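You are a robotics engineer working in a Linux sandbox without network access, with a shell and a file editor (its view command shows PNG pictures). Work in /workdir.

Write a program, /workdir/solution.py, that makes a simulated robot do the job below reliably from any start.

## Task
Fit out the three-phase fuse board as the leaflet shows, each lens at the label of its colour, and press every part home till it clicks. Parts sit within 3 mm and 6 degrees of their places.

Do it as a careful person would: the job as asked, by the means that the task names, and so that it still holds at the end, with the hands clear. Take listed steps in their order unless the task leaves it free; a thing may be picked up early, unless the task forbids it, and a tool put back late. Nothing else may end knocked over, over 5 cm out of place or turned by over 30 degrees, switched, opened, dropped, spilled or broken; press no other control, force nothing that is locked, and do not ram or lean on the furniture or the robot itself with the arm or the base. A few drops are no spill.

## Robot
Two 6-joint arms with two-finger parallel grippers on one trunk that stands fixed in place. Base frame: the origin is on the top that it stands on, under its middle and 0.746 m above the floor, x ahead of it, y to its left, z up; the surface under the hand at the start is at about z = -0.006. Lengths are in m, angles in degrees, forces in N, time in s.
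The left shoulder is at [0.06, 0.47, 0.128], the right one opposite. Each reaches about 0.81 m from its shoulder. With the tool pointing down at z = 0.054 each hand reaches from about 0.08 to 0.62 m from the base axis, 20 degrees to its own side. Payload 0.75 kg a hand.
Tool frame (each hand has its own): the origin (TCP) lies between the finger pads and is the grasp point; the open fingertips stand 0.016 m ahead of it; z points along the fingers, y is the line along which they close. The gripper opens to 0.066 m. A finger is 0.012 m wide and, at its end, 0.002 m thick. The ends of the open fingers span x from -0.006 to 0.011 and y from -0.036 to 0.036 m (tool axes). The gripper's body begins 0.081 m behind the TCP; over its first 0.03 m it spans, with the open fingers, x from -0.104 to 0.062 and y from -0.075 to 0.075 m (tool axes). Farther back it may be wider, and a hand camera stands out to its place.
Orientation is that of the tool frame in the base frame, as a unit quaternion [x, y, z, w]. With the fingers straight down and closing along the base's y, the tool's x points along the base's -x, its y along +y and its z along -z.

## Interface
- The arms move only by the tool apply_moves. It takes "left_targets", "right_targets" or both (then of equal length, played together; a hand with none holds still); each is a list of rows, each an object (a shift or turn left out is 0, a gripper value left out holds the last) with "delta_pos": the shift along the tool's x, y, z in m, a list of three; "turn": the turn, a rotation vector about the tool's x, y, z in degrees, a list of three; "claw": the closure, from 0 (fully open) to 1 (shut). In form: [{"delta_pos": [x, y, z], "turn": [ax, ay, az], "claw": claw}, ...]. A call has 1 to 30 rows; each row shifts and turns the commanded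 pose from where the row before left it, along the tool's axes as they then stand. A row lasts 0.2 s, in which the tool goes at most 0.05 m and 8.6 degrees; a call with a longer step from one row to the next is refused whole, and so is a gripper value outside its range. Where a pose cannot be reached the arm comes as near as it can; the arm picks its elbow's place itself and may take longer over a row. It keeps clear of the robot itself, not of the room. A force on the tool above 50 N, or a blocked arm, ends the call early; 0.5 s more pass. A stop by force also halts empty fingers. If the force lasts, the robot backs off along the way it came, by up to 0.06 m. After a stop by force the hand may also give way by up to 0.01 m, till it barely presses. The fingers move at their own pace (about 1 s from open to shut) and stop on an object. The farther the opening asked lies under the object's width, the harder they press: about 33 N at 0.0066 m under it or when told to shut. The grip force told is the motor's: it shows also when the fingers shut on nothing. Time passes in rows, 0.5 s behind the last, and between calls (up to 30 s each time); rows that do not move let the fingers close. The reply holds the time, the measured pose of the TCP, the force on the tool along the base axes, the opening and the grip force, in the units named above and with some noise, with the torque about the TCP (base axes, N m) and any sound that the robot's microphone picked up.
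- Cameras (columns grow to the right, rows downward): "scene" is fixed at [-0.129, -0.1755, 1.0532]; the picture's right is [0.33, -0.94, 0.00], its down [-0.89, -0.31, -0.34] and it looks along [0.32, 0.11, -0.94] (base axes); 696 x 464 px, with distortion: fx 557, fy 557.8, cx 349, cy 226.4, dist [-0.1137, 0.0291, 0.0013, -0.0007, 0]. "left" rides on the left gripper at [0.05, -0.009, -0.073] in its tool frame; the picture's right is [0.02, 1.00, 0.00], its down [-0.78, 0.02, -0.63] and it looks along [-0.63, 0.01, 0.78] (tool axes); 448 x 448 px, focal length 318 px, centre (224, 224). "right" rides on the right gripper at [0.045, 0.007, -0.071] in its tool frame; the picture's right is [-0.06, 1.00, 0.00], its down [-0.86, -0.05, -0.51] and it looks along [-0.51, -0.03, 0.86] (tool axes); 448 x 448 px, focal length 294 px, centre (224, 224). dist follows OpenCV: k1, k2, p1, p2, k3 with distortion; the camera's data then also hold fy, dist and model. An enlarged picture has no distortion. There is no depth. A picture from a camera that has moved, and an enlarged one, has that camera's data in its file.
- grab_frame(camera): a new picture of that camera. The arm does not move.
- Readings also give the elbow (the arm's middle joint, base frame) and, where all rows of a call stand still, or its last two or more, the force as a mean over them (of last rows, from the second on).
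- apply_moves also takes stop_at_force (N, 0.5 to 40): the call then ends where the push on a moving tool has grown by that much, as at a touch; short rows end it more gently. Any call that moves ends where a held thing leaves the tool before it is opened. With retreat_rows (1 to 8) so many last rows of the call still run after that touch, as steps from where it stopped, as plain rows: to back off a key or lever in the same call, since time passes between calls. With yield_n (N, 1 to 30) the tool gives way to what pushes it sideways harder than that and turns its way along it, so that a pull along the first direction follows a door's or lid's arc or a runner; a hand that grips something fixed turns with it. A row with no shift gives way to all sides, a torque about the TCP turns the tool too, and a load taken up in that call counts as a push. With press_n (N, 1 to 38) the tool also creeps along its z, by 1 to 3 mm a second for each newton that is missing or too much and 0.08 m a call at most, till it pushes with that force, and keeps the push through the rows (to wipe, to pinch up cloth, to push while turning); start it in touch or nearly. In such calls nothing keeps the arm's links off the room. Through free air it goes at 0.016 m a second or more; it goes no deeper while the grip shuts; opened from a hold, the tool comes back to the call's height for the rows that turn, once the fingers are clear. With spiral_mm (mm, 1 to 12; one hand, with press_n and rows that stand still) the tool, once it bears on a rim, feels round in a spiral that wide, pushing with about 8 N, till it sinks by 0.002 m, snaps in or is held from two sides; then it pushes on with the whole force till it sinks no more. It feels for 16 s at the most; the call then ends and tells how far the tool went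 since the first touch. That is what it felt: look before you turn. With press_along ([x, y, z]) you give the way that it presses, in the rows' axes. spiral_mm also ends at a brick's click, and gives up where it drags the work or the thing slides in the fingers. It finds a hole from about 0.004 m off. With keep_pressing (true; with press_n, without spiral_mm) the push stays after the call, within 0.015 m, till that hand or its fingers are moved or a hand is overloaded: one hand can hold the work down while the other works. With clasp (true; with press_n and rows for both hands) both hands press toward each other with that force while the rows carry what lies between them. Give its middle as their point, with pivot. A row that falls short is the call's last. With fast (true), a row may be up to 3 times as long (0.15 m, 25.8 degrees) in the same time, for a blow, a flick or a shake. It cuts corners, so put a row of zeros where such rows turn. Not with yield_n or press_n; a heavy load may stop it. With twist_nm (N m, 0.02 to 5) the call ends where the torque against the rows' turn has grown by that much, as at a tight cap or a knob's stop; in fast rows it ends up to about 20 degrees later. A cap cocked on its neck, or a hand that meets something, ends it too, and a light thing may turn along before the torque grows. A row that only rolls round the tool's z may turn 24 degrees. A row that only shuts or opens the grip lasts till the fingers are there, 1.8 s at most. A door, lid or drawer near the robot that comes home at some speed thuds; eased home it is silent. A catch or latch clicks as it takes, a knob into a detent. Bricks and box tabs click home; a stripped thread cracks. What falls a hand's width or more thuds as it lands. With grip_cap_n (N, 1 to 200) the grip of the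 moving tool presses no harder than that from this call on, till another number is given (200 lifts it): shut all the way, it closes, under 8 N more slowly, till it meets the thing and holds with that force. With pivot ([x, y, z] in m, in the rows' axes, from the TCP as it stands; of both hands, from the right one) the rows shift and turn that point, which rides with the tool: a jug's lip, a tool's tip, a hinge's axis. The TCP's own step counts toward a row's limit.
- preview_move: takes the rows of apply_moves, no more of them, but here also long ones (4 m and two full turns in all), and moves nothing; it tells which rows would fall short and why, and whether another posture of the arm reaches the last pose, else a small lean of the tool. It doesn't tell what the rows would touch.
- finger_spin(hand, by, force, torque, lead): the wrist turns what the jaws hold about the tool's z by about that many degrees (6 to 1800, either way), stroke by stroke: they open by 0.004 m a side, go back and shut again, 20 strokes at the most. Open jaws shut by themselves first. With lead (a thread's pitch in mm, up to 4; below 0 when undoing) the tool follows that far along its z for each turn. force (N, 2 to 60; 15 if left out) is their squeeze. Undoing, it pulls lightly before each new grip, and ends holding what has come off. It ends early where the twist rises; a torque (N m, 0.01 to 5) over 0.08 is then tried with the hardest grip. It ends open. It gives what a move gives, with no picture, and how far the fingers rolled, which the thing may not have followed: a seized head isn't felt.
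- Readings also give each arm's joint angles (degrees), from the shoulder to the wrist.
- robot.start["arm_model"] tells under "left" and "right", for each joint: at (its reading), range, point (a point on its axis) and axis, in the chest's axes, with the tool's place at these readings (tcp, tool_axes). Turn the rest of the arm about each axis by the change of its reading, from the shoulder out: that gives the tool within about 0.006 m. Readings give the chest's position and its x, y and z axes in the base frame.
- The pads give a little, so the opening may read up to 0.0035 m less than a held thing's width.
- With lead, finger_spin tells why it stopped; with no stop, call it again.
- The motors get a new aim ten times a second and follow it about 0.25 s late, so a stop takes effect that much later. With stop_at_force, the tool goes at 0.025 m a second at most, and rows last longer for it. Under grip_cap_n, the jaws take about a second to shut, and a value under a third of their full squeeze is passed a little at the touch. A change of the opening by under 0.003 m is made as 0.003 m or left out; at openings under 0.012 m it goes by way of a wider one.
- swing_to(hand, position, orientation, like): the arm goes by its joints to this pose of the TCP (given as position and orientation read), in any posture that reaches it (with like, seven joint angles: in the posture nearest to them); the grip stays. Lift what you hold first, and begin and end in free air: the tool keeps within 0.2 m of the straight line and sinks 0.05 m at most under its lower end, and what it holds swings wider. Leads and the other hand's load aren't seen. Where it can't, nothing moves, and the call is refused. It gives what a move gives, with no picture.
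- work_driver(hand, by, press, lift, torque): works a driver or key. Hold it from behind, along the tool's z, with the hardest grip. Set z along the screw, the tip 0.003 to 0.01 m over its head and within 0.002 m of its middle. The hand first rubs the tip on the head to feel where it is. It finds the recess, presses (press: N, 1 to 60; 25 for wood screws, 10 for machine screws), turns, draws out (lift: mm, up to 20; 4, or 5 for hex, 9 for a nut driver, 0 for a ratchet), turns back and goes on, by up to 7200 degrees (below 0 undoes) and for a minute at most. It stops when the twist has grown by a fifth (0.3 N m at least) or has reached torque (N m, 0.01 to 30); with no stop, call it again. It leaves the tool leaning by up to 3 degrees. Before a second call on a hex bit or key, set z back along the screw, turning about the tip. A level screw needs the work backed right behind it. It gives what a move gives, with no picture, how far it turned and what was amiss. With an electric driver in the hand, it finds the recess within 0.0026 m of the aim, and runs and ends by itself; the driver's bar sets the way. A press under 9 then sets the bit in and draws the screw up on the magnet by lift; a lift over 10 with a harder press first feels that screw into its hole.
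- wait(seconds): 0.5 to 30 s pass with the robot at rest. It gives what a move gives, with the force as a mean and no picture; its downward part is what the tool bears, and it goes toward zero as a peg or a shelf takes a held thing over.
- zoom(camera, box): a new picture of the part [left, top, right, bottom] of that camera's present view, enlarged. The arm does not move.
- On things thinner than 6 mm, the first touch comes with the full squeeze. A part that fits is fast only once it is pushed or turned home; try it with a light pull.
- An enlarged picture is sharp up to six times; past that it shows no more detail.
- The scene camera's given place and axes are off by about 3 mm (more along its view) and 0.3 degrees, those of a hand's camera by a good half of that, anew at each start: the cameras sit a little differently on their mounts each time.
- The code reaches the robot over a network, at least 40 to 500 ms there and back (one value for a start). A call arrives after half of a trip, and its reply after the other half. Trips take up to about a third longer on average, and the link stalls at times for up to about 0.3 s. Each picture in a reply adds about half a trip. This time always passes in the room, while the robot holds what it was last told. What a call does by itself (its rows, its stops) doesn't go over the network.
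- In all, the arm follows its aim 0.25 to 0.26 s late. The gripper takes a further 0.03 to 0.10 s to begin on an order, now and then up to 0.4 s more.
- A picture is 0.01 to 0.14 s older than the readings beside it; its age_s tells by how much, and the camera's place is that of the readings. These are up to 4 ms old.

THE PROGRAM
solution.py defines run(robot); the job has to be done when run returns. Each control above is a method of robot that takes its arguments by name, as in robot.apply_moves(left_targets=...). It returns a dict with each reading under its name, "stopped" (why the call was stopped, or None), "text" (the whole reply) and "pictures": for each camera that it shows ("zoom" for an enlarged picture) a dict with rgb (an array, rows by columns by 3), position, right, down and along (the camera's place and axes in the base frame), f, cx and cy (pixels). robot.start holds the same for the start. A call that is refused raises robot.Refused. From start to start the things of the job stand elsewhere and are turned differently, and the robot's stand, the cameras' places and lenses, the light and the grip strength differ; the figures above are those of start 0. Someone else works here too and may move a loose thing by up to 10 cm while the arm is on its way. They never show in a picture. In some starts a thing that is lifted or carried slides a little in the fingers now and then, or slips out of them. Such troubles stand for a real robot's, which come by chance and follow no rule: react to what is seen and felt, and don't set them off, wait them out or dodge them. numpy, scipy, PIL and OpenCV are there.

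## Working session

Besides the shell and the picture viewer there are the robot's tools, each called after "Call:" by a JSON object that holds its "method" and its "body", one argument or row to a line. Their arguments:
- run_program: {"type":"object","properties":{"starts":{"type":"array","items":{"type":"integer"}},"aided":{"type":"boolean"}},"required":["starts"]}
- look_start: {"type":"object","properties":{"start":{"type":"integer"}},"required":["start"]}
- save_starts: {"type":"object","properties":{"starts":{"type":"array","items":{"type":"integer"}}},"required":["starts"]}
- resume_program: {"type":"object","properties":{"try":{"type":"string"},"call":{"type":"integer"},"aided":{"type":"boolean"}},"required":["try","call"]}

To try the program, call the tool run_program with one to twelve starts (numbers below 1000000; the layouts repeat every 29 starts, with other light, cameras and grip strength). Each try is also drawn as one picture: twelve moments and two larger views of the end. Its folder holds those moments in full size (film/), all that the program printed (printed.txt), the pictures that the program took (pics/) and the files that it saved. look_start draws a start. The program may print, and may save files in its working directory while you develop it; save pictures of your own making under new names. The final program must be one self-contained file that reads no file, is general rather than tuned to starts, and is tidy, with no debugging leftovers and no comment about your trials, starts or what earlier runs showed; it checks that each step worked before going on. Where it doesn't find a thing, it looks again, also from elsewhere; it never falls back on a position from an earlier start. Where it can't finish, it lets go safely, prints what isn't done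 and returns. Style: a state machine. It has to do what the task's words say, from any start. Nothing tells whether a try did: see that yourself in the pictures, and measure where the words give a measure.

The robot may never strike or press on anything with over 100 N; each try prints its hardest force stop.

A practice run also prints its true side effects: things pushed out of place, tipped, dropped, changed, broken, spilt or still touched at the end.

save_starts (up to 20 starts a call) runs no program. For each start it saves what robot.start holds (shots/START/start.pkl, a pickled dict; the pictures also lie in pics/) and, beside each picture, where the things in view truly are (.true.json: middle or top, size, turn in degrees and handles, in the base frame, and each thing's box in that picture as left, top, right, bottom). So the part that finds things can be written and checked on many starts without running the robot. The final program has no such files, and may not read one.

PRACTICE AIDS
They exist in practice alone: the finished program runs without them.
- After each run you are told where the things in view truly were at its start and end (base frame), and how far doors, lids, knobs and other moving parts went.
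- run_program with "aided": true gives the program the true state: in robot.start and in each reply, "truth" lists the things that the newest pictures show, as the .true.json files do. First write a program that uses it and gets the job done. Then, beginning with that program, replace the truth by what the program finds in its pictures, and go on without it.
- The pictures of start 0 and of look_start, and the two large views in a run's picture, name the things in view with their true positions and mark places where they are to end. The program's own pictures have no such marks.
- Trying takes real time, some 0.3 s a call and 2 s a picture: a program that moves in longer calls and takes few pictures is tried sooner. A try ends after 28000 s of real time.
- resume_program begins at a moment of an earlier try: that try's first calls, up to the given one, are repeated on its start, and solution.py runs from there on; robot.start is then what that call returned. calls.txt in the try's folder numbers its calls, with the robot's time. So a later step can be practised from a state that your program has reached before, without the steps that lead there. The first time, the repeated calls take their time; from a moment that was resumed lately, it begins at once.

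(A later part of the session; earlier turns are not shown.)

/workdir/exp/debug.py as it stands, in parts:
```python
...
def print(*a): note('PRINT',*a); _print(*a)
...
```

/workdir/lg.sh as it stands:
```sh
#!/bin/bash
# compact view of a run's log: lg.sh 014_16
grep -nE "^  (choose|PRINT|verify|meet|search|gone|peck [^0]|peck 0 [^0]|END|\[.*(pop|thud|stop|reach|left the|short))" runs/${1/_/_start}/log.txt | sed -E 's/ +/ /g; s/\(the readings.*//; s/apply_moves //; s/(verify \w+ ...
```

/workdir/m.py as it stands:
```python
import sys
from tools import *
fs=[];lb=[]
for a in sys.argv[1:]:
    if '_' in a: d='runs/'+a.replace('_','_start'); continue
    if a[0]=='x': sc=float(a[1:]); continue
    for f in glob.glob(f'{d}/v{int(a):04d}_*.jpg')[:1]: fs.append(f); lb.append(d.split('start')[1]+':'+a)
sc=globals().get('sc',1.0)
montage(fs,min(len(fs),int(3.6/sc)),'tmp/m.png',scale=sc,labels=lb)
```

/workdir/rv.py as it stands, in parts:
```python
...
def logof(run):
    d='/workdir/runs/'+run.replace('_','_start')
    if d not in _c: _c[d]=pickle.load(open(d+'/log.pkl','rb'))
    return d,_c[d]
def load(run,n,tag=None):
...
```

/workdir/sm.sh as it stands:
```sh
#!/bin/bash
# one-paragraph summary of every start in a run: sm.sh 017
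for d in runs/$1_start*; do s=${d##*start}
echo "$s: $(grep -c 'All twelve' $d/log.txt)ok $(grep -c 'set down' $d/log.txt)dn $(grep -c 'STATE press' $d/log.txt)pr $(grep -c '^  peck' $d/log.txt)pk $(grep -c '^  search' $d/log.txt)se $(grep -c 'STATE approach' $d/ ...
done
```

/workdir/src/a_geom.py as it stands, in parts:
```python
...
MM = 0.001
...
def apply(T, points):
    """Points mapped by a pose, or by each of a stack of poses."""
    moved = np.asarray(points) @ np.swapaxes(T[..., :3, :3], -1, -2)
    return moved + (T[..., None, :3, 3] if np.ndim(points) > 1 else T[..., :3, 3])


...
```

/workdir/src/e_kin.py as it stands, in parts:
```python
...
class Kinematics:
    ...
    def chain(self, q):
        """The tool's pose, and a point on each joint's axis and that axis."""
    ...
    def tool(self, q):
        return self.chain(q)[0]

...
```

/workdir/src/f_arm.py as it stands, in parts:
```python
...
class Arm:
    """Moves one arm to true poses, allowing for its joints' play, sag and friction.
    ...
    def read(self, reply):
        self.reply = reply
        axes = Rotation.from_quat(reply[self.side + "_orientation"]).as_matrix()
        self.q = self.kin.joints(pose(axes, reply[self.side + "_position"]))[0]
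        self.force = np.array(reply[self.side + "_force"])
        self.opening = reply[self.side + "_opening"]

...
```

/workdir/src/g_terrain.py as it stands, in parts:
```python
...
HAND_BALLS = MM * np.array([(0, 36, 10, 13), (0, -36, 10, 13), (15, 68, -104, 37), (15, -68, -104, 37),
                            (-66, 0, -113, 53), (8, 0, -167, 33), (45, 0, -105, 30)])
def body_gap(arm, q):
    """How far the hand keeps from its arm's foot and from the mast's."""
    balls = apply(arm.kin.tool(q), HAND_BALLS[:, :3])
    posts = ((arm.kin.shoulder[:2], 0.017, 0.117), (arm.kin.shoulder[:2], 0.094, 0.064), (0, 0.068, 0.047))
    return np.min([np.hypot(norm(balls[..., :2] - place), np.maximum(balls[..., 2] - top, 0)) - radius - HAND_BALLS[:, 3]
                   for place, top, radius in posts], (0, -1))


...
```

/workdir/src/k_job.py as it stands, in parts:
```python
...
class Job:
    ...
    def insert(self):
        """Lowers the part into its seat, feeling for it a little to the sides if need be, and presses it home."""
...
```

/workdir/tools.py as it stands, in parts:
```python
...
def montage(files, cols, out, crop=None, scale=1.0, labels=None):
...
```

```bash
cd /workdir && ./sm.sh 020; ./lg.sh 020_75 | head -70; grep -n -B6 -A6 "stopped" runs/020_start75/log.txt | cut -c1-330 | head -80
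```

```text
75: 1ok 5dn 1pr 12pk 6se 20ap 0ho | 64:robot's body|65:grasp: the left arm was stopped|70:robot's body|71:approach: the left arm was stopped on its way|99:left the tool|100:align: the right arm was stopped on its way|
77: 1ok 2dn 4pr 14pk 17se 18ap 2ho | 267:gone lens [0.26 -0.27 0.02] 0.16|352:gone lens [0.25 -0.31 0.02] 0.05|
29: search [0.32 0.16 0.01] 0 3.28
33: search [0.28 -0.14 0.01] 1 8.43
36: search [0.30 -0.32 0.01] 1 3.85
41: search [0.18 0.34 0.01] 0 5.48
60: choose base 2 22.2 left [0.20 0.39 0.02] tilt 1.86 y(0,13)p10 lean 10.7
64: [ 66 ["left hand out of reach, approached as far as the arm can: row 2 (row 2: the arm would meet the robot's body; short by 0
65: PRINT grasp: the left arm was stopped
68: choose base 2 23.6 left [0.20 0.39 0.02] tilt 0.11 y(0,13)p20 lean 20.0
70: [ 71 ["stopped in row 18 (left hand): the arm was blocked (arm near the robot's body); the commanded pose is now the measured 
71: PRINT approach: the left arm was stopped on its way
74: choose base 2 24.6 left [0.20 0.39 0.02] tilt 0.11 y(24,14)p30 lean 30.0
88: choose base 2 0.83 right [0.12 -0.20 0.01] tilt 29.0 y(0,13)p0 lean 29.0
99: [ 98 ['stopped in row 7 (right hand): the held thing left the tool; the commanded pose is now the measured one']
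100: PRINT align: the right arm was stopped on its way
103: choose base 2 1.11 left [0.42 0.28 0.03] tilt 4.05 y(0,13)p10 lean 8.07
124: peck -0.3 0
132: verify base True 0.93
134: choose base 1 0.23 left [0.29 0.42 0.02] tilt 15.2 y(0,13)p0 lean 15.2
152: peck -0.3 0
161: verify base True 0.99
164: search [0.26 0.40 0.01] 0 4.93
169: search [0.22 0.04 0.01] 0 6.01
175: choose base 0 1.41 left [0.18 -0.10 0.01] tilt 29.3 y(0,13)p10 lean 30.5
193: peck -0.3 0
201: verify base True 0.99
203: choose lamp 0 8 right [0.48 -0.16 0.03] tilt 0.63 y(0,5)p0 lean 0.63
217: choose lamp 0 0 left [0.12 -0.05 0.02] tilt 0 y(0,5)p0 lean 0
235: peck -0.3 0
248: verify lamp True 0.87
250: choose lamp 1 2.3 right [0.48 -0.26 0.03] tilt 1.76 y(0,7)p20 lean 18.3
268: peck -0.3 0
280: verify lamp False 0.89
291: verify lamp True 0.85
293: choose lamp 2 0.56 right [0.34 -0.29 0.03] tilt 1.54 y(0,6)p10 lean 8.47
311: peck -0.3 0
324: verify lamp True 0.86
326: choose carrier 1 0.03 left [0.28 0.22 0.03] tilt 4.97 y(0,17)p0 lean 4.97
344: peck -0.3 0
355: verify carrier True 0.75
357: choose carrier 0 0 left [0.35 0.29 0.03] tilt 1.84 y(0,17)p0 lean 1.84
375: peck -0.3 0
384: verify carrier True 0.72
386: choose carrier 2 26.2 left [0.14 0.29 0.01] tilt 178.9 x(0,5)p150 lean 30.3
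400: choose carrier 2 13.7 right [0.16 -0.17 0.01] tilt 111.0 x(0,19)p60 lean 51.0
414: choose carrier 2 1.83 right [0.12 -0.25 0.01] tilt 43.0 y(0,17)p0 lean 43.0
432: peck -0.3 0
441: verify carrier True 0.76
443: choose lens 0 8 right [0.28 -0.24 0.02] tilt 1.08 y(0,6)p0 lean 1.08
457: choose lens 0 0 left [0.16 -0.07 0.01] tilt 0 y(0,6)p0 lean 0
475: peck -0.3 0
482: verify lens True 0.99
484: choose lens 1 2.36 right [0.27 -0.32 0.02] tilt 0.24 y(0,7)p20 lean 19.8
502: peck -0.3 0
509: verify lens True 1
511: choose lens 2 0.59 right [0.33 -0.16 0.02] tilt 0.14 y(0,7)p10 lean 9.86
529: peck -0.3 0
537: verify lens True 0.98
543: PRINT All twelve parts have clicked home.
544: END 884.6 cpu 92.0 real 894.4 pics 129
59-63 t109 STATE choose
60-  choose base 2 22.2 left [0.20 0.39 0.02] tilt 1.86 y(0,13)p10 lean 10.7
61-63 t109 STATE approach
62-  refit 1 244.4 1 [1.2 -0.3 -0.7] [-1.6 -0.8 0.1] 0
63-65 t131 STATE grasp
64-  [ 66 apply_moves ["left hand out of reach, approached as far as the arm can: row 2 (row 2: the arm would meet the robot's body; short by 0.008 m and 0.0 degrees)"]
65:  PRINT grasp: the left arm was stopped
66-66 t133 STATE recover
67-70 t140 STATE choose
68-  choose base 2 23.6 left [0.20 0.39 0.02] tilt 0.11 y(0,13)p20 lean 20.0
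69-70 t140 STATE approach
70:  [ 71 apply_moves ["stopped in row 18 (left hand): the arm was blocked (arm near the robot's body); the commanded pose is now the measured one"]
71:  PRINT approach: the left arm was stopped on its way
72-71 t146 STATE recover
73-75 t152 STATE choose
74-  choose base 2 24.6 left [0.20 0.39 0.02] tilt 0.11 y(24,14)p30 lean 30.0
75-75 t152 STATE approach
76-  refit 0.99 225.1 0.81 [0.1 -1.6 1.2] [0.02 0.17 0.05] 0
77-77 t158 STATE grasp
--
93-  at [-1.0 0.1 -0.4] [0.12 0.07 0.06] [1.7 0.6 3.4]
94-  closed 35.0 35.8
95-96 t200 STATE route
96-  hold 0.95 [0.37 -0.01 -0.27] [-0.34 0.20 0.10] -0.8
97-  route 0 9.64 50.8
98-97 t200 STATE align
99:  [ 98 apply_moves ['stopped in row 7 (right hand): the held thing left the tool; the commanded pose is now the measured one']
100:  PRINT align: the right arm was stopped on its way
101-98 t204 STATE recover
102-102 t210 STATE choose
103-  choose base 2 1.11 left [0.42 0.28 0.03] tilt 4.05 y(0,13)p10 lean 8.07
104-102 t210 STATE approach
105-  refit 0.97 258.8 1 [-1.0 -1.2 -0.4] [-1.6 0.3 0.2] 1.8
106-105 t219 STATE grasp
```

```bash
cd /workdir && ./lg.sh 020_77 | head -100
```

```text
30: search [0.26 -0.08 0.01] 1 7.51
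34: search [0.24 0.28 0.01] 0 3.8
42: search [0.20 -0.38 0.01] 1 4.33
46: search [0.34 0.40 0.01] 0 6.98
69: choose base 1 3.21 left [0.50 0.25 0.01] tilt 30.0 y(0,13)p20 lean 35.3
87: peck -0.3 0
95: verify base True 1
97: choose base 0 0.01 left [0.42 0.16 0.02] tilt 3.1 y(0,13)p0 lean 3.1
115: peck -0.3 0
123: verify base True 1
125: choose base 2 28.2 left [0.31 0.37 0.02] tilt 165.9 y(-24,14)p150 lean 19.7
136: meet y(-23,13)p153 y(0,13)p0 ([-56 0 116 -107 33 119] 30.2) ([53 -0 120 105 38 59] 32.2)
153: peck -0.3 0
165: verify base False 0.69
177: verify base False 0.7
191: verify base False 0.01
193: search [0.30 -0.02 0.01] 1 7.38
197: search [0.22 0.52 0.01] 0 3.09
204: search [0.18 -0.02 0.01] 1 8.8
210: search [0.42 0.34 0.01] 0 7.43
214: search [0.20 -0.02 0.01] 0 9.39
224: search [0.22 -0.02 0.01] 1 7.58
228: search [0.30 0.52 0.01] 0 4.86
236: search [0.14 0.52 0.01] 0 6.4
246: search [0.10 0.40 0.01] 0 8.25
255: search [0.04 0.58 0.01] 0 16.1
266: search [0.22 -0.38 0.01] 1 4.08
267: gone lens [0.26 -0.27 0.02] 0.16
277: choose base 2 3.54 right [0.28 -0.31 0.02] tilt 29.5 y(0,13)p10 lean 31.1
295: peck -0.3 0
304: verify base True 0.99
306: choose lamp 0 0.57 right [0.35 -0.22 0.03] tilt 1.47 y(0,6)p10 lean 8.54
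324: peck -0.3 0
335: verify lamp False 0.92
345: verify lamp True 0.83
347: choose lamp 1 0 right [0.40 -0.32 0.03] tilt 0.46 y(0,5)p0 lean 0.46
351: search [0.38 -0.32 0.01] 1 6.26
352: gone lens [0.25 -0.31 0.02] 0.05
359: choose lamp 1 0 right [0.39 -0.37 0.03] tilt 0.43 y(0,5)p0 lean 0.43
377: peck -0.3 0
387: verify lamp True 0.85
389: choose lamp 2 11.5 right [0.39 -0.25 0.02] tilt 69.4 y(0,8)p40 lean 32.8
393: choose lamp 2 11.0 right [0.39 -0.25 0.02] tilt 69.1 y(0,16)p30 lean 39.8
411: peck -0.3 0
419: peck -1.7 0
432: verify lamp False 0.95
440: verify lamp True 0.82
442: choose carrier 2 9.55 left [0.15 -0.05 0.01] tilt 40.6 x(0,18)p30 lean 10.6
450: search [0.14 -0.02 0.01] 1 8.44
459: choose carrier 1 20.9 left [0.30 0.15 0.02] tilt 110.4 z(0,13)p90 lean 25.4
473: choose carrier 1 2.4 right [0.12 0.20 0.01] tilt 43.0 y(0,17)p10 lean 43.9
491: peck -0.3 0
500: verify carrier True 0.67
502: choose carrier 0 10.9 left [0.15 -0.05 0.01] tilt 43.1 x(0,18)p40 lean 3.1
516: choose carrier 0 1.83 left [0.12 0.20 0.01] tilt 43.0 y(0,17)p0 lean 43.0
534: peck -0.3 0
543: verify carrier True 0.75
545: choose carrier 2 27.6 left [0.38 0.39 0.01] tilt 179.6 x(0,5)p165 lean 14.7
556: meet x(-0,4)p165 y(0,17)p0 ([-83 7 123 129 51 -144] 30.8) ([42 26 81 73 89 -17] 37.2)
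576: peck -0.3 0
585: verify carrier True 0.8
587: choose lens 0 1.25 right [0.23 -0.38 0.02] tilt 0.36 y(0,7)p10 lean 9.64
605: peck -0.3 0
615: verify lens True 1
617: choose lens 1 0 right [0.19 -0.27 0.02] tilt 0.57 y(0,6)p0 lean 0.57
635: peck -0.3 0
644: verify lens True 1
646: choose lens 2 0 right [0.25 -0.34 0.02] tilt 0.44 y(0,6)p0 lean 0.44
664: peck -0.3 0
673: verify lens True 0.99
679: PRINT All twelve parts have clicked home.
680: END 934.5 cpu 132.8 real 1008.3 pics 218
```

```bash
cd /workdir && sed -n 125,196p runs/020_start77/log.txt | cut -c1-420; ls runs/020_start77/*.jpg | sed -n 1,400p | awk -F/ '{print $3}' | tr '\n' ' ' | cut -c1-3000
```

```text
  choose base 2 28.2 left [0.31 0.37 0.02] tilt 165.9 y(-24,14)p150 lean 19.7
123 t183 STATE approach
  refit 0.88 172.7 1 [-0.7 1.3 4.0] [-6.7 9.5 -2.0] 1.12
125 t186 STATE grasp
  pre [-0.7 0.3 -20.9]
  at [0.31 0.01 -0.23] [-0.11 0.17 -0.04] [1.8 -0.6 2.8]
  closed 34.4 35.4
130 t194 STATE route
  hold 0.83 [-0.81 0.12 0.58] [0.3 2.6 -0.1] -0.99
  route inf inf 24.9
131 t194 STATE hand_over
  meet y(-23,13)p153 y(0,13)p0 ([-56 0 116 -107 33 119] 30.2) ([53 -0 120 105 38 59] 32.2)
  hold 0.71 [0.4 0.1 1.3] [0.7 2.7 0.1] -0.99
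  refit 0.77 150.5 0.9 [3.8 2.2 -1.5]
  pre [-1.2 -1.1 -19.6]
  at [-0.47 -0.05 0.10] [0.11 -0.05 -0.25] [-3.5 -7.5 -0.3]
  closed 34.4 35.4
142 t217 STATE route
  hold 0.72 [0.9 0.1 -1.0] [0.21 0.33 0.07] -0.99
  route 0 9.65 50.8
143 t217 STATE align
  hover right [60 17 89 -2 74 63] lean 0.29
  hold 0.71 [0.47 -0.06 0.83] [1.2 0.0 0.1] -0.99
  board 0.86 958.3 [4.5 -0.4 0.5] [-0.4 -1.1 -0.5]
  hold 0.72 [0.4 -0.0 1.0] [0.68 -0.12 0.09] -0.99
  board 0.85 868.4 [4.2 -0.3 0.6] [-0.36 -0.69 -0.31]
  miss 0.59 kin [-0.5 -0.2 14.3] seen [-0.5 -0.2 13.6] [0.56 -0.46 -0.40]
149 t225 STATE insert
  peck -0.3 0 [-0.0 0.3 11.7] 8.85
  push 0 [1.6 1.6 1.0] [0.9 1.2 9.6] [0.07 -0.07 -0.14]
  push 0 [3.0 5.1 1.4] [0.9 0.7 8.1] [0.08 -0.30 0.08]
  push 0 [0.2 1.1 1.4] [0.3 0.3 5.4] [0.07 -0.08 0.07]
  push 0 [2.3 2.6 9.9] [0.3 1.0 2.9] [0.30 -0.19 0.06]
  push 0 [-1.4 -2.0 7.7] [0.3 1.1 2.9] [0.30 -0.19 0.06]
  push 11.0 [-4.4 -6.8 10.3] [0.8 0.9 1.8] [0.17 0.15 -0.28]
  push 22.0 [3.3 3.8 28.1] [0.8 1.0 1.8] [0.29 0.04 -0.29]
  push 30.2 [-2.3 -4.9 29.7] [0.7 0.9 1.7] [0.18 0.04 -0.28]
  push 33 [1.8 1.5 35.8] [0.7 0.9 1.7] [0.18 0.04 -0.28]
163 t241 STATE verify
  board 0.91 1262.1 [3.6 -0.1 -0.6] [0.05 0.57 0.00]
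  verify base False 0.69
164 t241 STATE press
  board 0.93 1364.8 [3.6 -0.2 -0.9] [0.04 0.59 -0.07]
  push 0 [0.8 2.0 4.0] [0.8 -0.4 2.9] [-0.11 -0.10 -0.02]
  push 0 [1.7 3.4 10.8] [1.3 0.8 2.5] [0.24 -0.21 0.21]
  push 11.0 [-2.7 -5.6 12.8] [1.3 1.0 2.5] [0.12 -0.10 0.21]
  push 22.0 [2.4 2.6 29.6] [1.3 1.0 2.5] [0.01 -0.10 0.10]
  push 29.6 [2.8 4.3 33.7] [1.3 1.0 2.5] [0.23 -0.10 -0.02]
  push 35.1 [-2.6 -4.4 33.9] [1.3 1.0 2.6] [0.23 0.01 -0.02]
  push 40.4 [3.4 3.0 45.3] [1.3 1.0 2.6] [0.12 -0.10 -0.02]
179 t260 STATE verify
  board 0.92 1340.8 [3.6 0.4 -1.1] [0.04 0.57 -0.10]
  verify base False 0.7
180 t260 STATE press
  board 0.92 1368.5 [3.3 -0.0 -0.9] [0.02 0.61 -0.05]
  push 0 [0.8 1.5 3.6] [-0.5 1.2 4.5] [0.26 -0.23 0.07]
  push 0 [0.8 3.6 12.1] [0.5 2.1 2.5] [0.49 -0.34 0.06]
  push 0 [-2.2 -6.4 0.7] [3.9 -2.5 2.1] [-0.20 -0.13 -0.28]
  push 11.0 [2.4 1.2 4.0] [1.5 -6.7 -8.8] [-1.0 0.4 0.0]
  push 22.0 [4.2 4.1 10.0] [-1.5 -12.2 -20.9] [-1.3 0.5 0.1]
  push 33.0 [4.8 5.0 34.1] [-1.1 -11.7 -20.9] [-0.10 -0.29 0.07]
  push 38.1 [-6.1 -10.4 36.4] [-1.2 -11.8 -20.8] [-0.33 -0.18 0.07]
  push 41.4 [-5.9 -9.7 40.3] [-1.2 -11.8 -20.8] [-0.33 -0.18 0.07]
  push 43.4 [-4.0 -7.3 42.5] [-1.2 -11.7 -20.8] [-0.22 -0.18 0.19]
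197 t280 STATE verify
  board 0.92 1336.0 [3.4 0.5 -1.1] [0.09 0.58 -0.18]
  verify base False 0.01
198 t280 STATE search
  search [0.30 -0.02 0.01] 1 7.38
  recognise base 81.6 0.46 14.4 0.93 [0.17 -0.03 0.02]
201 t283 STATE choose
201 t283 STATE search
v0006_find.jpg v0017_badcal.jpg v0023_scan.jpg v0024_zoom.jpg v0025_zoom.jpg v0026_zoom.jpg v0027_zoom.jpg v0028_zoom.jpg v0029_zoom.jpg v0030_zoom.jpg v0031_zoom.jpg v0034_scan.jpg v0035_zoom.jpg v0036_zoom.jpg v0037_zoom.jpg v0038_zoom.jpg v0039_zoom.jpg v0040_zoom.jpg v0041_zoom.jpg v0044_scan.jpg v0045_zoom.jpg v0046_zoom.jpg v0047_zoom.jpg v0050_scan.jpg v0051_zoom.jpg v0052_zoom.jpg v0053_zoom.jpg v0054_zoom.jpg v0055_zoom.jpg v0056_zoom.jpg v0057_zoom.jpg v0060_scan.jpg v0061_zoom.jpg v0062_zoom.jpg v0063_zoom.jpg v0066_scan.jpg v0067_zoom.jpg v0068_zoom.jpg v0069_zoom.jpg v0070_zoom.jpg v0071_zoom.jpg v0072_zoom.jpg v0073_zoom.jpg v0074_zoom.jpg v0075_zoom.jpg v0077_refit.jpg v0083_hold.jpg v0085_board.jpg v0089_board.jpg v0099_board.jpg v0101_refit.jpg v0107_hold.jpg v0109_board.jpg v0113_board.jpg v0123_board.jpg v0125_refit.jpg v0131_hold.jpg v0135_meet.jpg v0143_hold.jpg v0145_board.jpg v0149_board.jpg v0164_board.jpg v0166_board.jpg v0180_board.jpg v0182_board.jpg v0198_board.jpg v0200_scan.jpg v0201_zoom.jpg v0204_scan.jpg v0205_zoom.jpg v0206_zoom.jpg v0207_zoom.jpg v0208_zoom.jpg v0211_scan.jpg v0212_zoom.jpg v0213_zoom.jpg v0214_zoom.jpg v0217_scan.jpg v0218_zoom.jpg v0220_scan.jpg v0221_zoom.jpg v0222_zoom.jpg v0223_zoom.jpg v0224_zoom.jpg v0225_zoom.jpg v0226_zoom.jpg v0227_zoom.jpg v0230_scan.jpg v0231_zoom.jpg v0234_scan.jpg v0235_zoom.jpg v0236_zoom.jpg v0237_zoom.jpg v0238_zoom.jpg v0239_zoom.jpg v0241_scan.jpg v0242_zoom.jpg v0243_zoom.jpg v0244_zoom.jpg v0245_zoom.jpg v0246_zoom.jpg v0247_zoom.jpg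 v0248_zoom.jpg v0250_scan.jpg v0251_zoom.jpg v0252_zoom.jpg v0253_zoom.jpg v0254_zoom.jpg v0255_zoom.jpg v0256_zoom.jpg v0258_scan.jpg v0259_zoom.jpg v0260_zoom.jpg v0261_zoom.jpg v0262_zoom.jpg v0263_zoom.jpg v0264_zoom.jpg v0265_zoom.jpg v0266_zoom.jpg v0269_scan.jpg v0270_zoom.jpg v0271_zoom.jpg v0272_zoom.jpg v0273_zoom.jpg v0274_zoom.jpg v0275_zoom.jpg v0276_zoom.jpg v0277_zoom.jpg v0279_refit.jpg v0285_hold.jpg v0287_board.jpg v0291_board.jpg v0302_board.jpg v0304_refit.jpg v0310_hold.jpg v0312_board.jpg v0316_board.jpg v0330_board.jpg v0333_board.jpg v0344_board.jpg v0347_refit.jpg v0349_scan.jpg v0350_zoom.jpg v0351_zoom.jpg v0352_zoom.jpg v0353_zoom.jpg v0354_zoom.jpg v0356_refit.jpg v0362_hold.jpg v0364_board.jpg v0368_board.jpg v0380_board.jpg v0382_refit.jpg v0384_refit.jpg v0390_hold.jpg v0392_board.jpg v0396_board.jpg v0406_board.jpg v0422_board.jpg v0424_board.jpg v0433_board.jpg v0436_refit.jpg v0445_scan.jpg v0446_zoom.jpg v0447_zoom.jpg v0448_zoom.jpg v0449_zoom.jpg v0450_zoom.jpg v0451_zoom.jpg v0452_zoom.jpg v0455_refit.jpg v0461_hold.jpg v0469_refit.jpg v0475_hold.jpg v0477_board.jpg v0481_board.jpg v0492_board.jpg v0495_refit.jpg v0501_hold.jpg v0508_refit.jpg v0514_hold.jpg v0516_board.jpg v0520_board.jpg v0531_board.jpg v0533_refit.jpg v0539_hold.jpg v0543_meet.jpg v0551_hold.jpg v0553_board.jpg v0557_board.jpg v0561_board.jpg v0572_board.jpg v0574_refit.jpg v0580_hold.jpg v0582_board.jpg v0586_board.jpg 
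```

```bash
cd /workdir && python3 m.py 020_77 125 200
```

```text
(no output)
```

View /workdir/tmp/m.png

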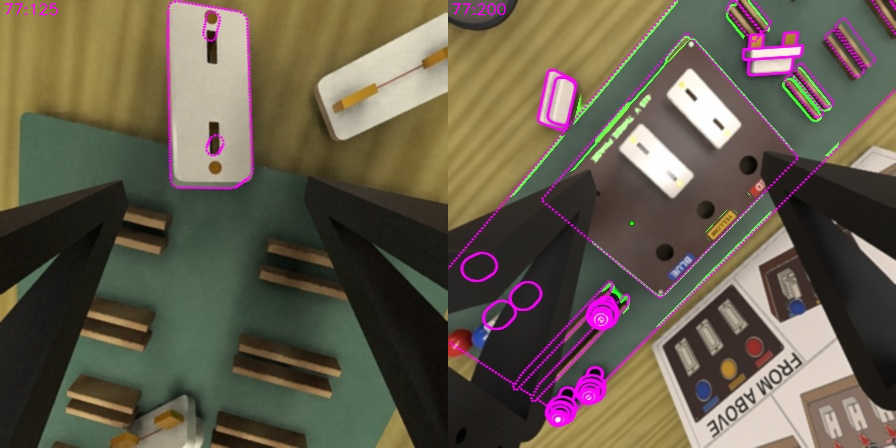

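```bash
cd /workdir && python3 m.py 020_77 131 135 143 149 164 166 180 182 && sed -n 12,68p runs/020_start77/log.txt | cut -c1-200; cat rv.py; cat m.py
```

```text
  cal right 0.92 3 1.13 [306 -27 47] 98.3 [0.1 0.0 0.2 1.4 -0.7 -0.4]
  labels (0 1 2) [2.6 -0.0 -0.9 -1.1 4.9 -4.3 -0.4 -1.0 2.6]
21 t37 STATE survey
  recognise lamp 1.47 0.83 204.0 1 [0.34 -0.21 0.02]
  recognise lamp 0.46 0.94 254.9 1 [0.40 -0.32 0.02]
  recognise lens 0.5 1 75.2 1 [0.26 -0.27 0.02]
  recognise lamp 0.43 0.87 216.7 1 [0.39 -0.38 0.02]
  recognise lamp 72.3 0.22 -53.8 1 [0.34 -0.15 0.03]
  recognise lamp 134.7 0.15 -58.7 1 [0.28 -0.14 0.03]
  recognise lamp 70.7 0.22 -54.1 1 [0.31 -0.15 0.04]
  recognise base 177.8 0.33 -32.9 0.59 [0.38 -0.15 0.04]
  recognise base 3.1 0.99 234.9 1 [0.40 0.16 0.02]
  recognise base 30.0 1 224.6 1 [0.51 0.24 0.01]
  recognise carrier 110.4 0.93 167.2 1 [0.31 0.16 0.02]
  recognise base 20.9 0.91 45.2 0.26 [0.30 0.34 0.02]
  recognise base 178.9 0.43 9.01 0.36 [0.36 0.09 0.03]
  recognise carrier 0.65 0.31 -2.13 0.24 [0.34 0.09 0.04]
  recognise lens 98.2 0.08 -51.2 1 [0.39 0.09 0.04]
  search [0.26 -0.08 0.01] 1 7.51
  recognise carrier 42.8 0.91 129.6 1 [0.15 -0.05 0.01]
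  recognise lens 0.57 1 80.2 1 [0.19 -0.26 0.02]
  recognise carrier 42.8 0.9 126.4 1 [0.17 -0.03 0.02]
  search [0.24 0.28 0.01] 0 3.8
  recognise carrier 36.6 0.66 37.3 0.6 [0.31 0.35 0.02]
  recognise carrier 179.8 0.99 86.3 0.54 [0.37 0.37 0.01]
  recognise base 21.8 0.75 71.6 0.5 [0.28 0.35 0.01]
  recognise lens 0.21 0.1 -52.0 1 [0.22 0.46 0.01]
  recognise carrier 7.94 0.54 22.4 0.71 [0.34 0.34 0.02]
  recognise carrier 179.9 1 87.6 0.54 [0.40 0.39 0.01]
  recognise lens 99.3 0.15 -39.6 1 [0.37 0.34 0.02]
  search [0.20 -0.38 0.01] 1 4.33
  recognise lens 0.61 1 63.1 1 [0.25 -0.31 0.02]
  recognise lens 96.1 0.16 -41.0 1 [0.24 -0.40 0.02]
  recognise lens 96.3 0.26 -22.9 1 [0.17 -0.39 0.02]
  search [0.34 0.40 0.01] 0 6.98
  recognise base 23.7 1 230.4 1 [0.31 0.36 0.01]
  recognise carrier 179.6 0.9 130.9 1 [0.38 0.39 0.01]
  recognise lens 0.1 0.38 -2.62 0.27 [0.21 0.55 0.01]
  recognise lens 100.0 0.23 -44.6 1 [0.22 0.46 0.01]
  recognise base 23.6 1 195.4 0.8 [0.34 0.35 0.01]
  recognise base 84.3 0.51 25.5 0.98 [0.37 0.34 0.01]
  recognise lens 98.4 0.19 -35.7 1 [0.43 0.34 0.01]
  recognise base 165.9 0.86 135.6 1 [0.34 0.37 0.01]
  recognise lens 0.34 0.11 -35.1 0.62 [0.24 0.54 0.01]
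  part lamp None [347 -218 28] 1.47 0.83 lamp 0 [-4.7 1.5 -3.9]
  part lamp None [403 -318 28] 0.46 0.94 lamp 0 [-2.6 2.0 -2.1]
  part lens 2 [257 -268 20] 0.5 1 lens 0 [-3.5 0.6 -0.2]
  part lamp None [392 -370 28] 0.43 0.87 lamp 0 [-2.1 2.0 -2.1]
  part base None [417 161 23] 3.1 0.99 base 3 [-5.8 2.3 -2.6]
  part base None [504 248 10] 30.0 1 base 29 [-6.1 2.9 -2.4]
  part carrier None [302 155 20] 110.4 0.93 carrier 111 [-5.9 0.6 -2.6]
  part lens 1 [190 -270 21] 0.57 1 lens 0 [-1.9 0.5 0.7]
  part carrier None [147 -46 9] 42.8 0.9 carrier 43 [-5.5 -0.6 -1.6]
  part lens 0 [246 -312 19] 0.61 1 lens 0 [-2.4 1.8 -0.7]
  part carrier None [383 386 13] 179.6 0.9 carrier 180 [-5.8 2.4 -2.8]
  part base None [306 365 19] 165.9 0.86 base 24 [-3.2 3.4 1.1]
75 t104 STATE choose
"""reload a logged view: rv.load('014_28',262) -> view, record, bench-like"""
import pickle,glob,json,numpy as np,cv2,os,importlib,sys
from PIL import Image
import subprocess
src=''.join(open(f).read() for f in sorted(glob.glob('/workdir/src/*.py')))
src='\n'.join(l for l in src.split('\n') if not l.rstrip().endswith('#D'))
exec(compile(src,'sol','exec'))
np.set_printoptions(precision=2,suppress=True,linewidth=200)
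_c={}
def logof(run):
    d='/workdir/runs/'+run.replace('_','_start')
    if d not in _c: _c[d]=pickle.load(open(d+'/log.pkl','rb'))
    return d,_c[d]
def load(run,n,tag=None):
    d,L=logof(run)
    rec=[v for v in L['views'] if v['n']==n and tag in (None,v['tag'])][0]
    f=sorted(glob.glob(f"{d}/pics/*.png"),key=lambda f:int(os.path.basename(f).split('_')[0]))[2+rec['pic']]
    j=json.load(open(f[:-4]+'.json'))
    j['rgb']=np.array(Image.open(f).convert('RGB'))
    v=View(j,rec['T']); v.raw=j['rgb']
    v.covered=v.silhouette(finger_shape(rec['opening']),rec['tool'],v.f/50)
    return v,rec
def draw(view,items,k=2,box=None,gamma=0.6):
    im=(255*(view.raw/255.)**gamma).astype(np.uint8)
    im=np.ascontiguousarray(cv2.resize(im,None,fx=k,fy=k,interpolation=cv2.INTER_CUBIC)[...,::-1])
    for (shape,T),col in zip(items,[(255,0,255),(0,255,255),(255,255,0),(0,0,255)]*5):
        idx,_=shape.outline(apply(inv(T),view.T[:3,3]))
        for u,v in (view.project(apply(T,shape.point[idx]))+0.5)*k-0.5:
            if abs(u)<5000 and abs(v)<5000: cv2.circle(im,(int(u*8),int(v*8)),7,col,-1,cv2.LINE_AA,3)
    if box is not None:
        c,h=box; c=np.clip(np.array(c),h,448-h).astype(int)
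        im=im[int((c[1]-h)*k):int((c[1]+h)*k),int((c[0]-h)*k):int((c[0]+h)*k)]
    return im
def grid(ims,n,path='/workdir/tmp/m.png'):
    h=max(i.shape[0] for i in ims); w=max(i.shape[1] for i in ims)
    ims=[np.pad(i,((0,h-i.shape[0]),(0,w-i.shape[1]),(0,0))) for i in ims]
    ims+= [np.zeros_like(ims[0])]*(-len(ims)%n)
    cv2.imwrite(path,np.vstack([np.hstack(ims[i:i+n]) for i in range(0,len(ims),n)]))
import sys
from tools import *
fs=[];lb=[]
for a in sys.argv[1:]:
    if '_' in a: d='runs/'+a.replace('_','_start'); continue
    if a[0]=='x': sc=float(a[1:]); continue
    for f in glob.glob(f'{d}/v{int(a):04d}_*.jpg')[:1]: fs.append(f); lb.append(d.split('start')[1]+':'+a)
sc=globals().get('sc',1.0)
montage(fs,min(len(fs),int(3.6/sc)),'tmp/m.png',scale=sc,labels=lb)
```

View /workdir/tmp/m.png

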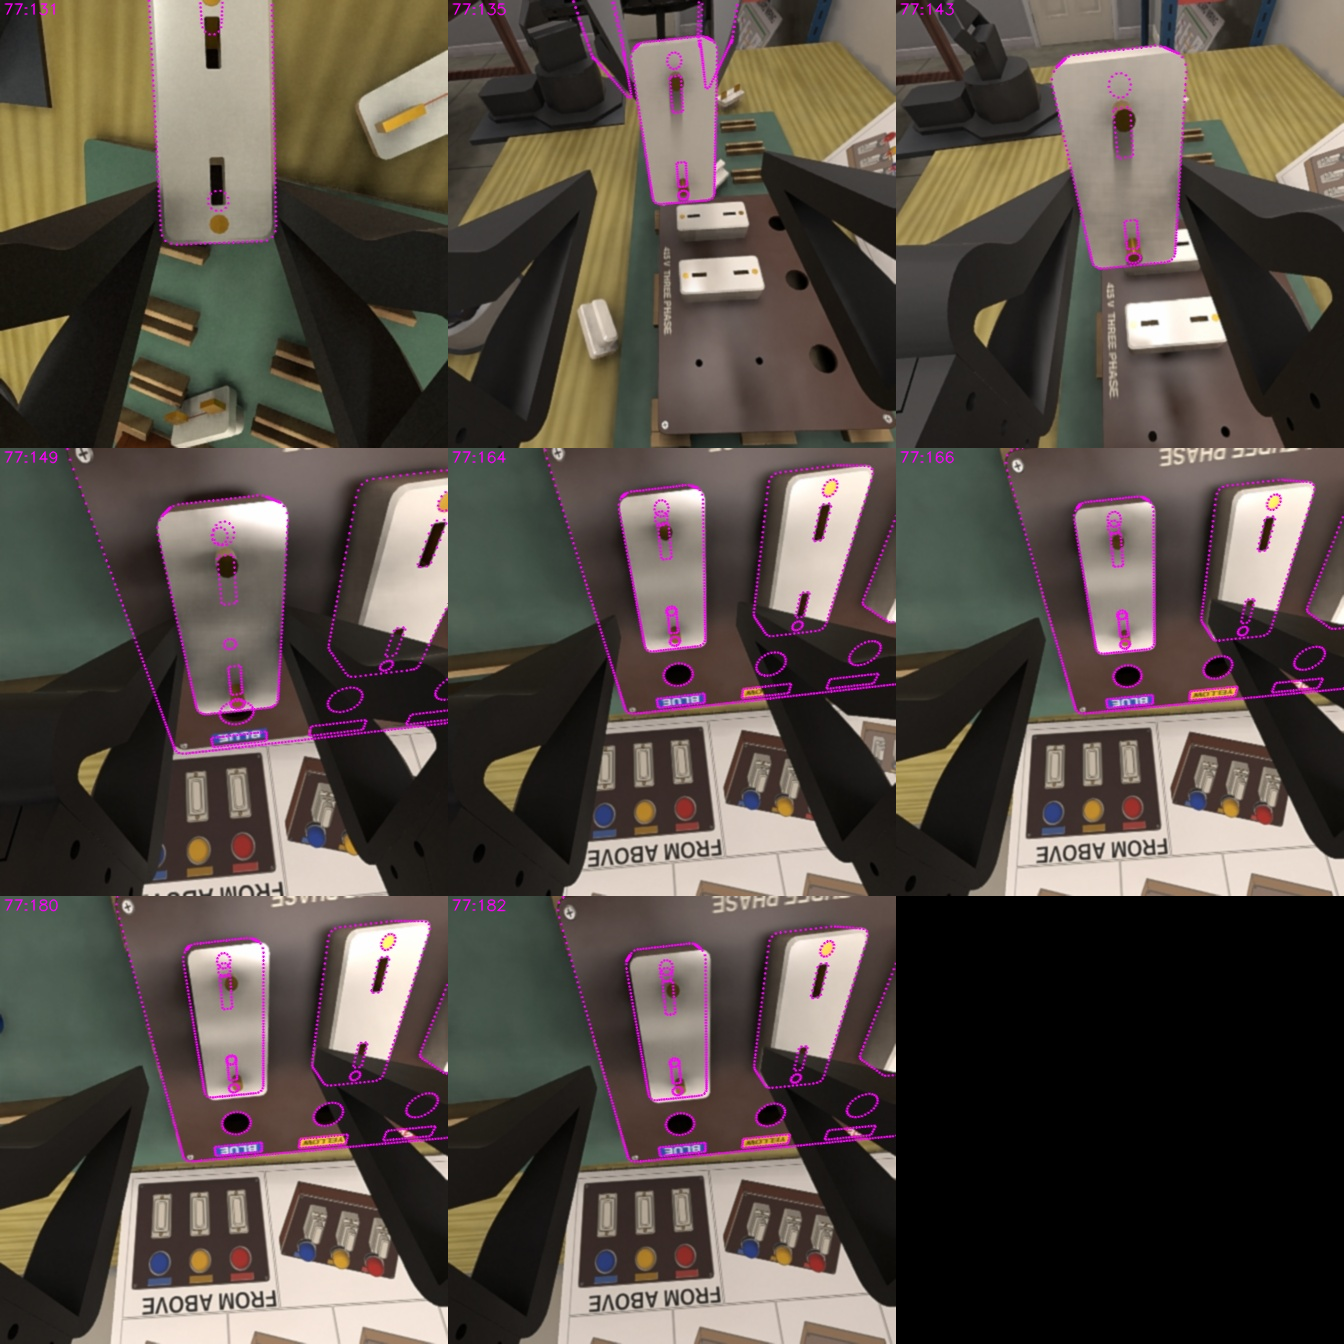

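```bash
cd /workdir && cat > tmp/q.py <<'EOF'
import sys; sys.path.insert(0,'/workdir')
from rv import *
d,L=logof('020_75')
class R: pass
r=R(); r.start=L['start']
arm=Arm(r,'left')
for n in range(63,77):
    name,kw,rep=L['log'][n-1]
    if 'left_position' not in rep: print(n,name); continue
    arm.read(rep)
    print(n,name,len(kw.get('left_targets',[])),np.array(rep['left_position'])*1000,arm.q,'F',arm.force,'gap',round(float(body_gap(arm,arm.q))*1000,1),rep['stopped'])
    balls=apply(arm.kin.tool(arm.q),HAND_BALLS[:,:3])
    if n in(66,71): print(np.round(balls*1000)); print(arm.kin.shoulder); print(arm.kin.chain(arm.q)[1])
EOF
python3 tmp/q.py; cat exp/t_body.py | head -40; grep -c "" runs/019_start77/calls.txt; grep -n swing_to runs/019_start77/calls.txt; grep -h "robot's body" runs/01[5-9]*/log.txt runs/020*/log.txt | cut -c1-200; grep -l "robot's body" runs/01[5-9]*/log.txt
```

```text
63 zoom
64 apply_moves 15 [192.5 387.5  90. ] [-46.25 -32.75 147.74  12.05  67.95 -96.37] F [2.1 0.7 4.1] gap 7.5 None
65 grab_frame
66 apply_moves 3 [192.  388.3  91.2] [-46.17 -33.96 148.16  12.06  67.74 -96.34] F [ 3.4 -3.9  2.9] gap 7.2 None
[[168. 415.  82.]
 [219. 365.  81.]
 [120. 410. 192.]
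 [217. 314. 189.]
 [224. 417. 215.]
 [166. 357. 253.]
 [148. 341. 185.]]
[0.06 0.47 0.13]
[[ 0.06  0.47  0.13]
 [ 0.06  0.47  0.13]
 [-0.02  0.56  0.41]
 [ 0.17  0.36  0.29]
 [ 0.17  0.36  0.29]
 [ 0.17  0.36  0.29]]
67 apply_moves 2 [191.9 388.   91. ] [-46.13 -33.87 148.14  11.95  67.71 -96.27] F [-2.9  0.4 -0.8] gap 7.2 None
68 apply_moves 4 [189.4 384.4 120.5] [-47.7  -36.68 143.67  11.4   74.79 -96.52] F [ 0.8  1.6 -5.2] gap 22.8 None
69 apply_moves 4 [190.2 385.2 132.4] [-47.48 -41.38 143.78  11.58  74.66 -96.44] F [ 0.1 -0.8 -1.8] gap 29.4 None
70 swing_to 0 [190.7 385.4 132.8] [-47.37 -41.48 143.76  11.64  74.6  -96.34] F [ 1.6  2.2 -0.6] gap 29.9 None
71 apply_moves 19 [184.3 377.7  90.7] [-62.18 -32.96 149.45  20.92  69.58  63.51] F [ 1.1 -1.1 -2.4] gap 5.8 stopped in row 18 (left hand): the arm was blocked (arm near the robot's body); the commanded pose is now the measured one
[[213. 355.  82.]
 [161. 405.  80.]
 [216. 317. 196.]
 [119. 412. 191.]
 [112. 307. 174.]
 [146. 345. 250.]
 [186. 385. 205.]]
[0.06 0.47 0.13]
[[0.06 0.47 0.13]
 [0.06 0.47 0.13]
 [0.01 0.57 0.41]
 [0.13 0.33 0.28]
 [0.13 0.33 0.28]
 [0.13 0.33 0.28]]
72 apply_moves 2 [184.3 377.7  90.8] [-62.18 -32.98 149.44  20.92  69.6   63.52] F [ 1.9 -1.7 -2.8] gap 5.9 None
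73 apply_moves 4 [177.4 370.8 122.4] [-65.93 -36.25 144.75  20.02  77.36  62.23] F [ 1.7  1.6 -4.6] gap 21.5 None
74 apply_moves 4 [178.3 371.  135.4] [-65.8  -41.22 144.6   20.2   77.47  62.22] F [-1.1  0.5 -5.2] gap 29.1 None
75 swing_to 0 [178.4 371.1 135.6] [-65.75 -41.24 144.57  20.2   77.5   62.29] F [ 0.6 -0.3 -0.6] gap 29.3 None
76 apply_moves 18 [231.  427.   80.1] [  6.36  -8.65 136.45 -18.3   79.55 -31.01] F [-6.6 -0.7 -1.7] gap 23.7 None
import sys; sys.path.insert(0,'/workdir')
from rv import *
ok=[]
for d in sorted(glob.glob('/workdir/runs/01[3-9]_start*')+glob.glob('/workdir/runs/02*_start*')):
    if not os.path.exists(d+'/log.pkl'): continue
    L=pickle.load(open(d+'/log.pkl','rb'))
    class R: start=L['start']
    arms={s:Arm(R,s) for s in('left','right')}
    for n,(name,kw,r) in enumerate(L['log']):
        if name!='apply_moves': continue
        a=arms['left' if 'left_targets' in kw else 'right']; a.read(r); g=body_gap(a,a.q)/MM
        T=a.kin.tool(a.q); c=apply(inv(T),np.r_[a.kin.shoulder[:2],0.09])/MM
        if "robot's body" in r['text']: print(d[-11:],n+1,a.side,f'gap {g:.0f}',(T[:3,3]-a.kin.shoulder*[1,1,0]).round(3)*1000,a.q.round(),'post in tool',c.round())
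        elif g<14: ok.append((round(g),d[-11:],a.q.round(),round(g),c.round()))
seen=set()
for o in sorted(ok,key=lambda o:o[0]):
    if o[1] not in seen: seen.add(o[1]); print('ok',*o)
546
1:1 1.9 s swing_to
3:3 4.3 s swing_to
117:117 183.3 s swing_to
288:288 413.6 s swing_to
416:416 597.1 s swing_to
417:417 598.1 s swing_to
  [ 438 apply_moves ["right hand out of reach, approached as far as the arm can: row 2 (row 2: the arm would meet the robot's body; short by 0.007 m and 0.0 degrees)"]
  [ 486 apply_moves ["right hand out of reach, approached as far as the arm can: row 3 (row 3: the arm would meet the robot's body; short by 0.005 m and 0.0 degrees)"]
  [ 493 apply_moves ["right hand out of reach, approached as far as the arm can: row 1 (row 1: the arm would meet the robot's body; short by 0.005 m and 0.0 degrees)"]
  [ 500 apply_moves ["right hand out of reach, approached as far as the arm can: row 1 (row 1: the arm would meet the robot's body; short by 0.006 m and 1.0 degrees)"]
  [ 90 apply_moves ["left hand out of reach, approached as far as the arm can: row 3 (row 3: the arm would meet the robot's body; short by 0.006 m and 2.0 degrees)"]
  [ 97 apply_moves ["left hand out of reach, approached as far as the arm can: row 2 (row 2: the arm would meet the robot's body; short by 0.007 m and 1.0 degrees)"]
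  [ 66 apply_moves ["left hand out of reach, approached as far as the arm can: row 2 (row 2: the arm would meet the robot's body; short by 0.008 m and 0.0 degrees)"]
  [ 71 apply_moves ["stopped in row 18 (left hand): the arm was blocked (arm near the robot's body); the commanded pose is now the measured one"]
runs/016_start47/log.txt
runs/016_start49/log.txt
runs/017_start46/log.txt
```

```bash
cd /workdir && python3 exp/t_body.py | cut -c1-200 | head -70; python3 - <<'EOF'
import sys; sys.path.insert(0,'/workdir')
from rv import *
rows=[]
for d in sorted(glob.glob('/workdir/runs/01[3-9]_start*')+glob.glob('/workdir/runs/02*_start*')):
    if not os.path.exists(d+'/log.pkl'): continue
    L=pickle.load(open(d+'/log.pkl','rb'))
    class R: start=L['start']
    arms={s:Arm(R,s) for s in('left','right')}
    best=None
    for n,(name,kw,r) in enumerate(L['log']):
        if name!='apply_moves': continue
        a=arms['left' if 'left_targets' in kw else 'right']; a.read(r)
        if best is None or a.q[2]>best[0]: best=(a.q[2],d[-11:],n+1,a.q.round(),round(body_gap(a,a.q)/MM),"robot's body" in r['text'])
    rows.append(best)
print(a.kin.limits)
for b in sorted(rows,key=lambda b:-b[0])[:20]: print(*b)
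EOF
```

```text
014_start16 534 right gap -10 [ 21. 171.  59.] [ 46. -42. 166.  43.  50. -63.] post in tool [ 135.   20. -110.]
016_start47 438 right gap 0 [131. 114.  36.] [ 65. -29. 161. -30.  44.  44.] post in tool [153. -18. -98.]
016_start49 486 right gap 10 [156. -18.  46.] [ -4. -27. 153.  -2.  55.  39.] post in tool [128. -92. -42.]
016_start49 493 right gap 5 [155. -22.  62.] [ -15.  -24.  148.    6.   64. -142.] post in tool [-107.  118.   -8.]
016_start49 500 right gap 12 [154. -18.  59.] [ -3. -29. 152.  -3.  59.  40.] post in tool [127. -90. -29.]
017_start46 90 left gap 8 [137. -82.  81.] [-45. -27. 146.  12.  68. -94.] post in tool [ 39. 155.   2.]
017_start46 97 left gap 5 [126. -91.  83.] [-63. -26. 148.  22.  71.  63.] post in tool [ -23. -154.   -5.]
020_start75 66 left gap 7 [132. -82.  91.] [-46. -34. 148.  12.  68. -96.] post in tool [ 34. 151.  -2.]
020_start75 71 left gap 6 [124. -92.  91.] [-62. -33. 149.  21.  70.  64.] post in tool [ -18. -153.  -11.]
ok -12 014_start16 [ 46. -42. 166.  43.  49. -63.] -12 [ 134.   20. -112.]
ok -3 016_start49 [ 16. -10. 150. -20.  57. -34.] -3 [ 82. 150. -45.]
ok 0 016_start47 [ 65. -29. 161. -31.  44.  45.] 0 [153. -19. -98.]
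ok 2 015_start28 [-12. -11. 150.  16.  66. -41.] 2 [138.  37. -18.]
ok 4 017_start46 [-63. -26. 148.  22.  71.  63.] 4 [ -22. -154.   -5.]
ok 4 017_start57 [ 13. -17. 151.   2.  61.  -4.] 4 [143.   1. -23.]
ok 4 020_start75 [  2.  -6. 143. -21.  70. -31.] 4 [ 80. 154.  -1.]
ok 8 /015_start2 [ 42. -29. 158.  -1.  49.  -3.] 8 [147.  11. -64.]
ok 8 /015_start3 [-31. -26. 159. -13.  39.  10.] 8 [162.  15. -94.]
ok 11 /016_start7 [ -2. -26. 157.  -3.  48.   1.] 11 [154.   7. -66.]
ok 12 016_start48 [ 83.  42.  72.  -6. 114.  -6.] 12 [271.  65. 249.]
ok 14 /015_start7 [-90.  27.  96.  24.  94. -25.] 14 [316.   1. 130.]
[[-175.  175.]
 [-104.   70.]
 [   2.  178.]
 [-175.  175.]
 [-105.  126.]
 [-175.  175.]]
166.08683615081307 014_start16 535 [ 46. -42. 166.  43.  49. -63.] -12 False
165.29109210227375 017_start46 404 [  44.   -9.  165.  117.   42. -154.] 28 False
164.78836199601463 020_start75 379 [  43.   -8.  165.  116.   44. -155.] 28 False
164.4822878189881 /015_start5 499 [  42.  -15.  164.  102.   37. -142.] 21 False
163.5768028229092 017_start55 76 [ -66.  -18.  164. -122.   22. -130.] 19 False
162.71407005722526 016_start43 81 [ -47.  -19.  163.  -97.   30. -140.] 24 False
162.2328385965625 015_start10 384 [ -66.  -17.  162. -119.   18.  143.] 43 False
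160.7336085096588 016_start47 439 [ 65. -29. 161. -31.  44.  45.] 0 False
160.69374382860792 018_start65 402 [ -21.   -6.  161. -130.   32.  141.] 55 False
160.31783207200158 /014_start0 332 [  6.  -9. 160. -91.  44. 142.] 20 False
160.12818639285626 020_start77 466 [ -37.  -13.  160.  -77.   46. -147.] 18 False
159.7605913999941 /016_start7 303 [ -21.   -5.  160. -129.   33.  140.] 59 False
159.75991344357055 /015_start7 263 [ -21.   -5.  160. -129.   33.  141.] 59 False
159.5912124353678 017_start57 286 [-61. -25. 160.  18.  27. -31.] 16 False
159.36394233860528 /015_start1 339 [  93.   -8.  159. -123.   30.  149.] 62 False
159.27820173825347 014_start28 983 [ -93.   -9.  159.  122.   27. -144.] 60 False
159.26364965834918 015_start28 305 [ -93.   -9.  159.  122.   28. -145.] 60 False
159.22470726098157 015_start11 391 [  5. -10. 159. -92.  45. 139.] 32 False
158.96520781786242 014_start14 303 [ -92.   -8.  159.  121.   29. -146.] 62 False
158.93540230371843 /014_start4 321 [ -93.   -8.  159.  123.   29. -146.] 64 False
```

```bash
cd /workdir && ls runs/019_start77/pics | grep png | wc -l; awk '$4=="grab_frame"||$4=="zoom"{k++; if(($1>268&&$1<300)||($1>395&&$1<430)) print $1,k,$4}' runs/019_start77/calls.txt | tr '\n' ';'; ls runs/019_start77/pics | grep png | sed -n 1,8p
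```

```text
154
270 97 grab_frame;274 98 grab_frame;278 99 grab_frame;282 100 grab_frame;286 101 grab_frame;289 102 grab_frame;296 103 grab_frame;298 104 grab_frame;299 105 zoom;397 122 grab_frame;399 123 grab_frame;405 124 grab_frame;407 125 grab_frame;409 126 grab_frame;418 127 grab_frame;421 128 grab_frame;423 129 grab_frame;000_left.png
000_right.png
000_scene.png
002_left.png
004_right.png
007_left.png
009_left.png
012_left.png
```

```bash
cd /workdir && ls runs/019_start77/pics | grep png | sed -n '96,108p;122,134p' | tr '\n' ' '; python3 - <<'EOF'
import sys; sys.path.insert(0,'/workdir')
from tools import *
fs=sorted(glob.glob('runs/019_start77/pics/*.png'),key=lambda f:int(f.split('/')[-1].split('_')[0]))
ks=[95,96,97,98,99,100,101,102,122,123,124,125,126,127,128,129]
montage([fs[2+k] for k in ks],4,'tmp/m.png',scale=0.8,labels=[str(k) for k in ks])
EOF
```

```text
280_right.png 294_right.png 298_left.png 304_left.png 306_left.png 311_left.png 315_left.png 319_left.png 323_left.png 326_left.png 334_left.png 336_left.png 337_zoom.png 410_left.png 419_left.png 429_left.png 440_left.png 442_left.png 449_left.png 451_left.png 453_right.png 462_left.png 465_left.png 467_right.png 476_right.png 478_right.png 
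```

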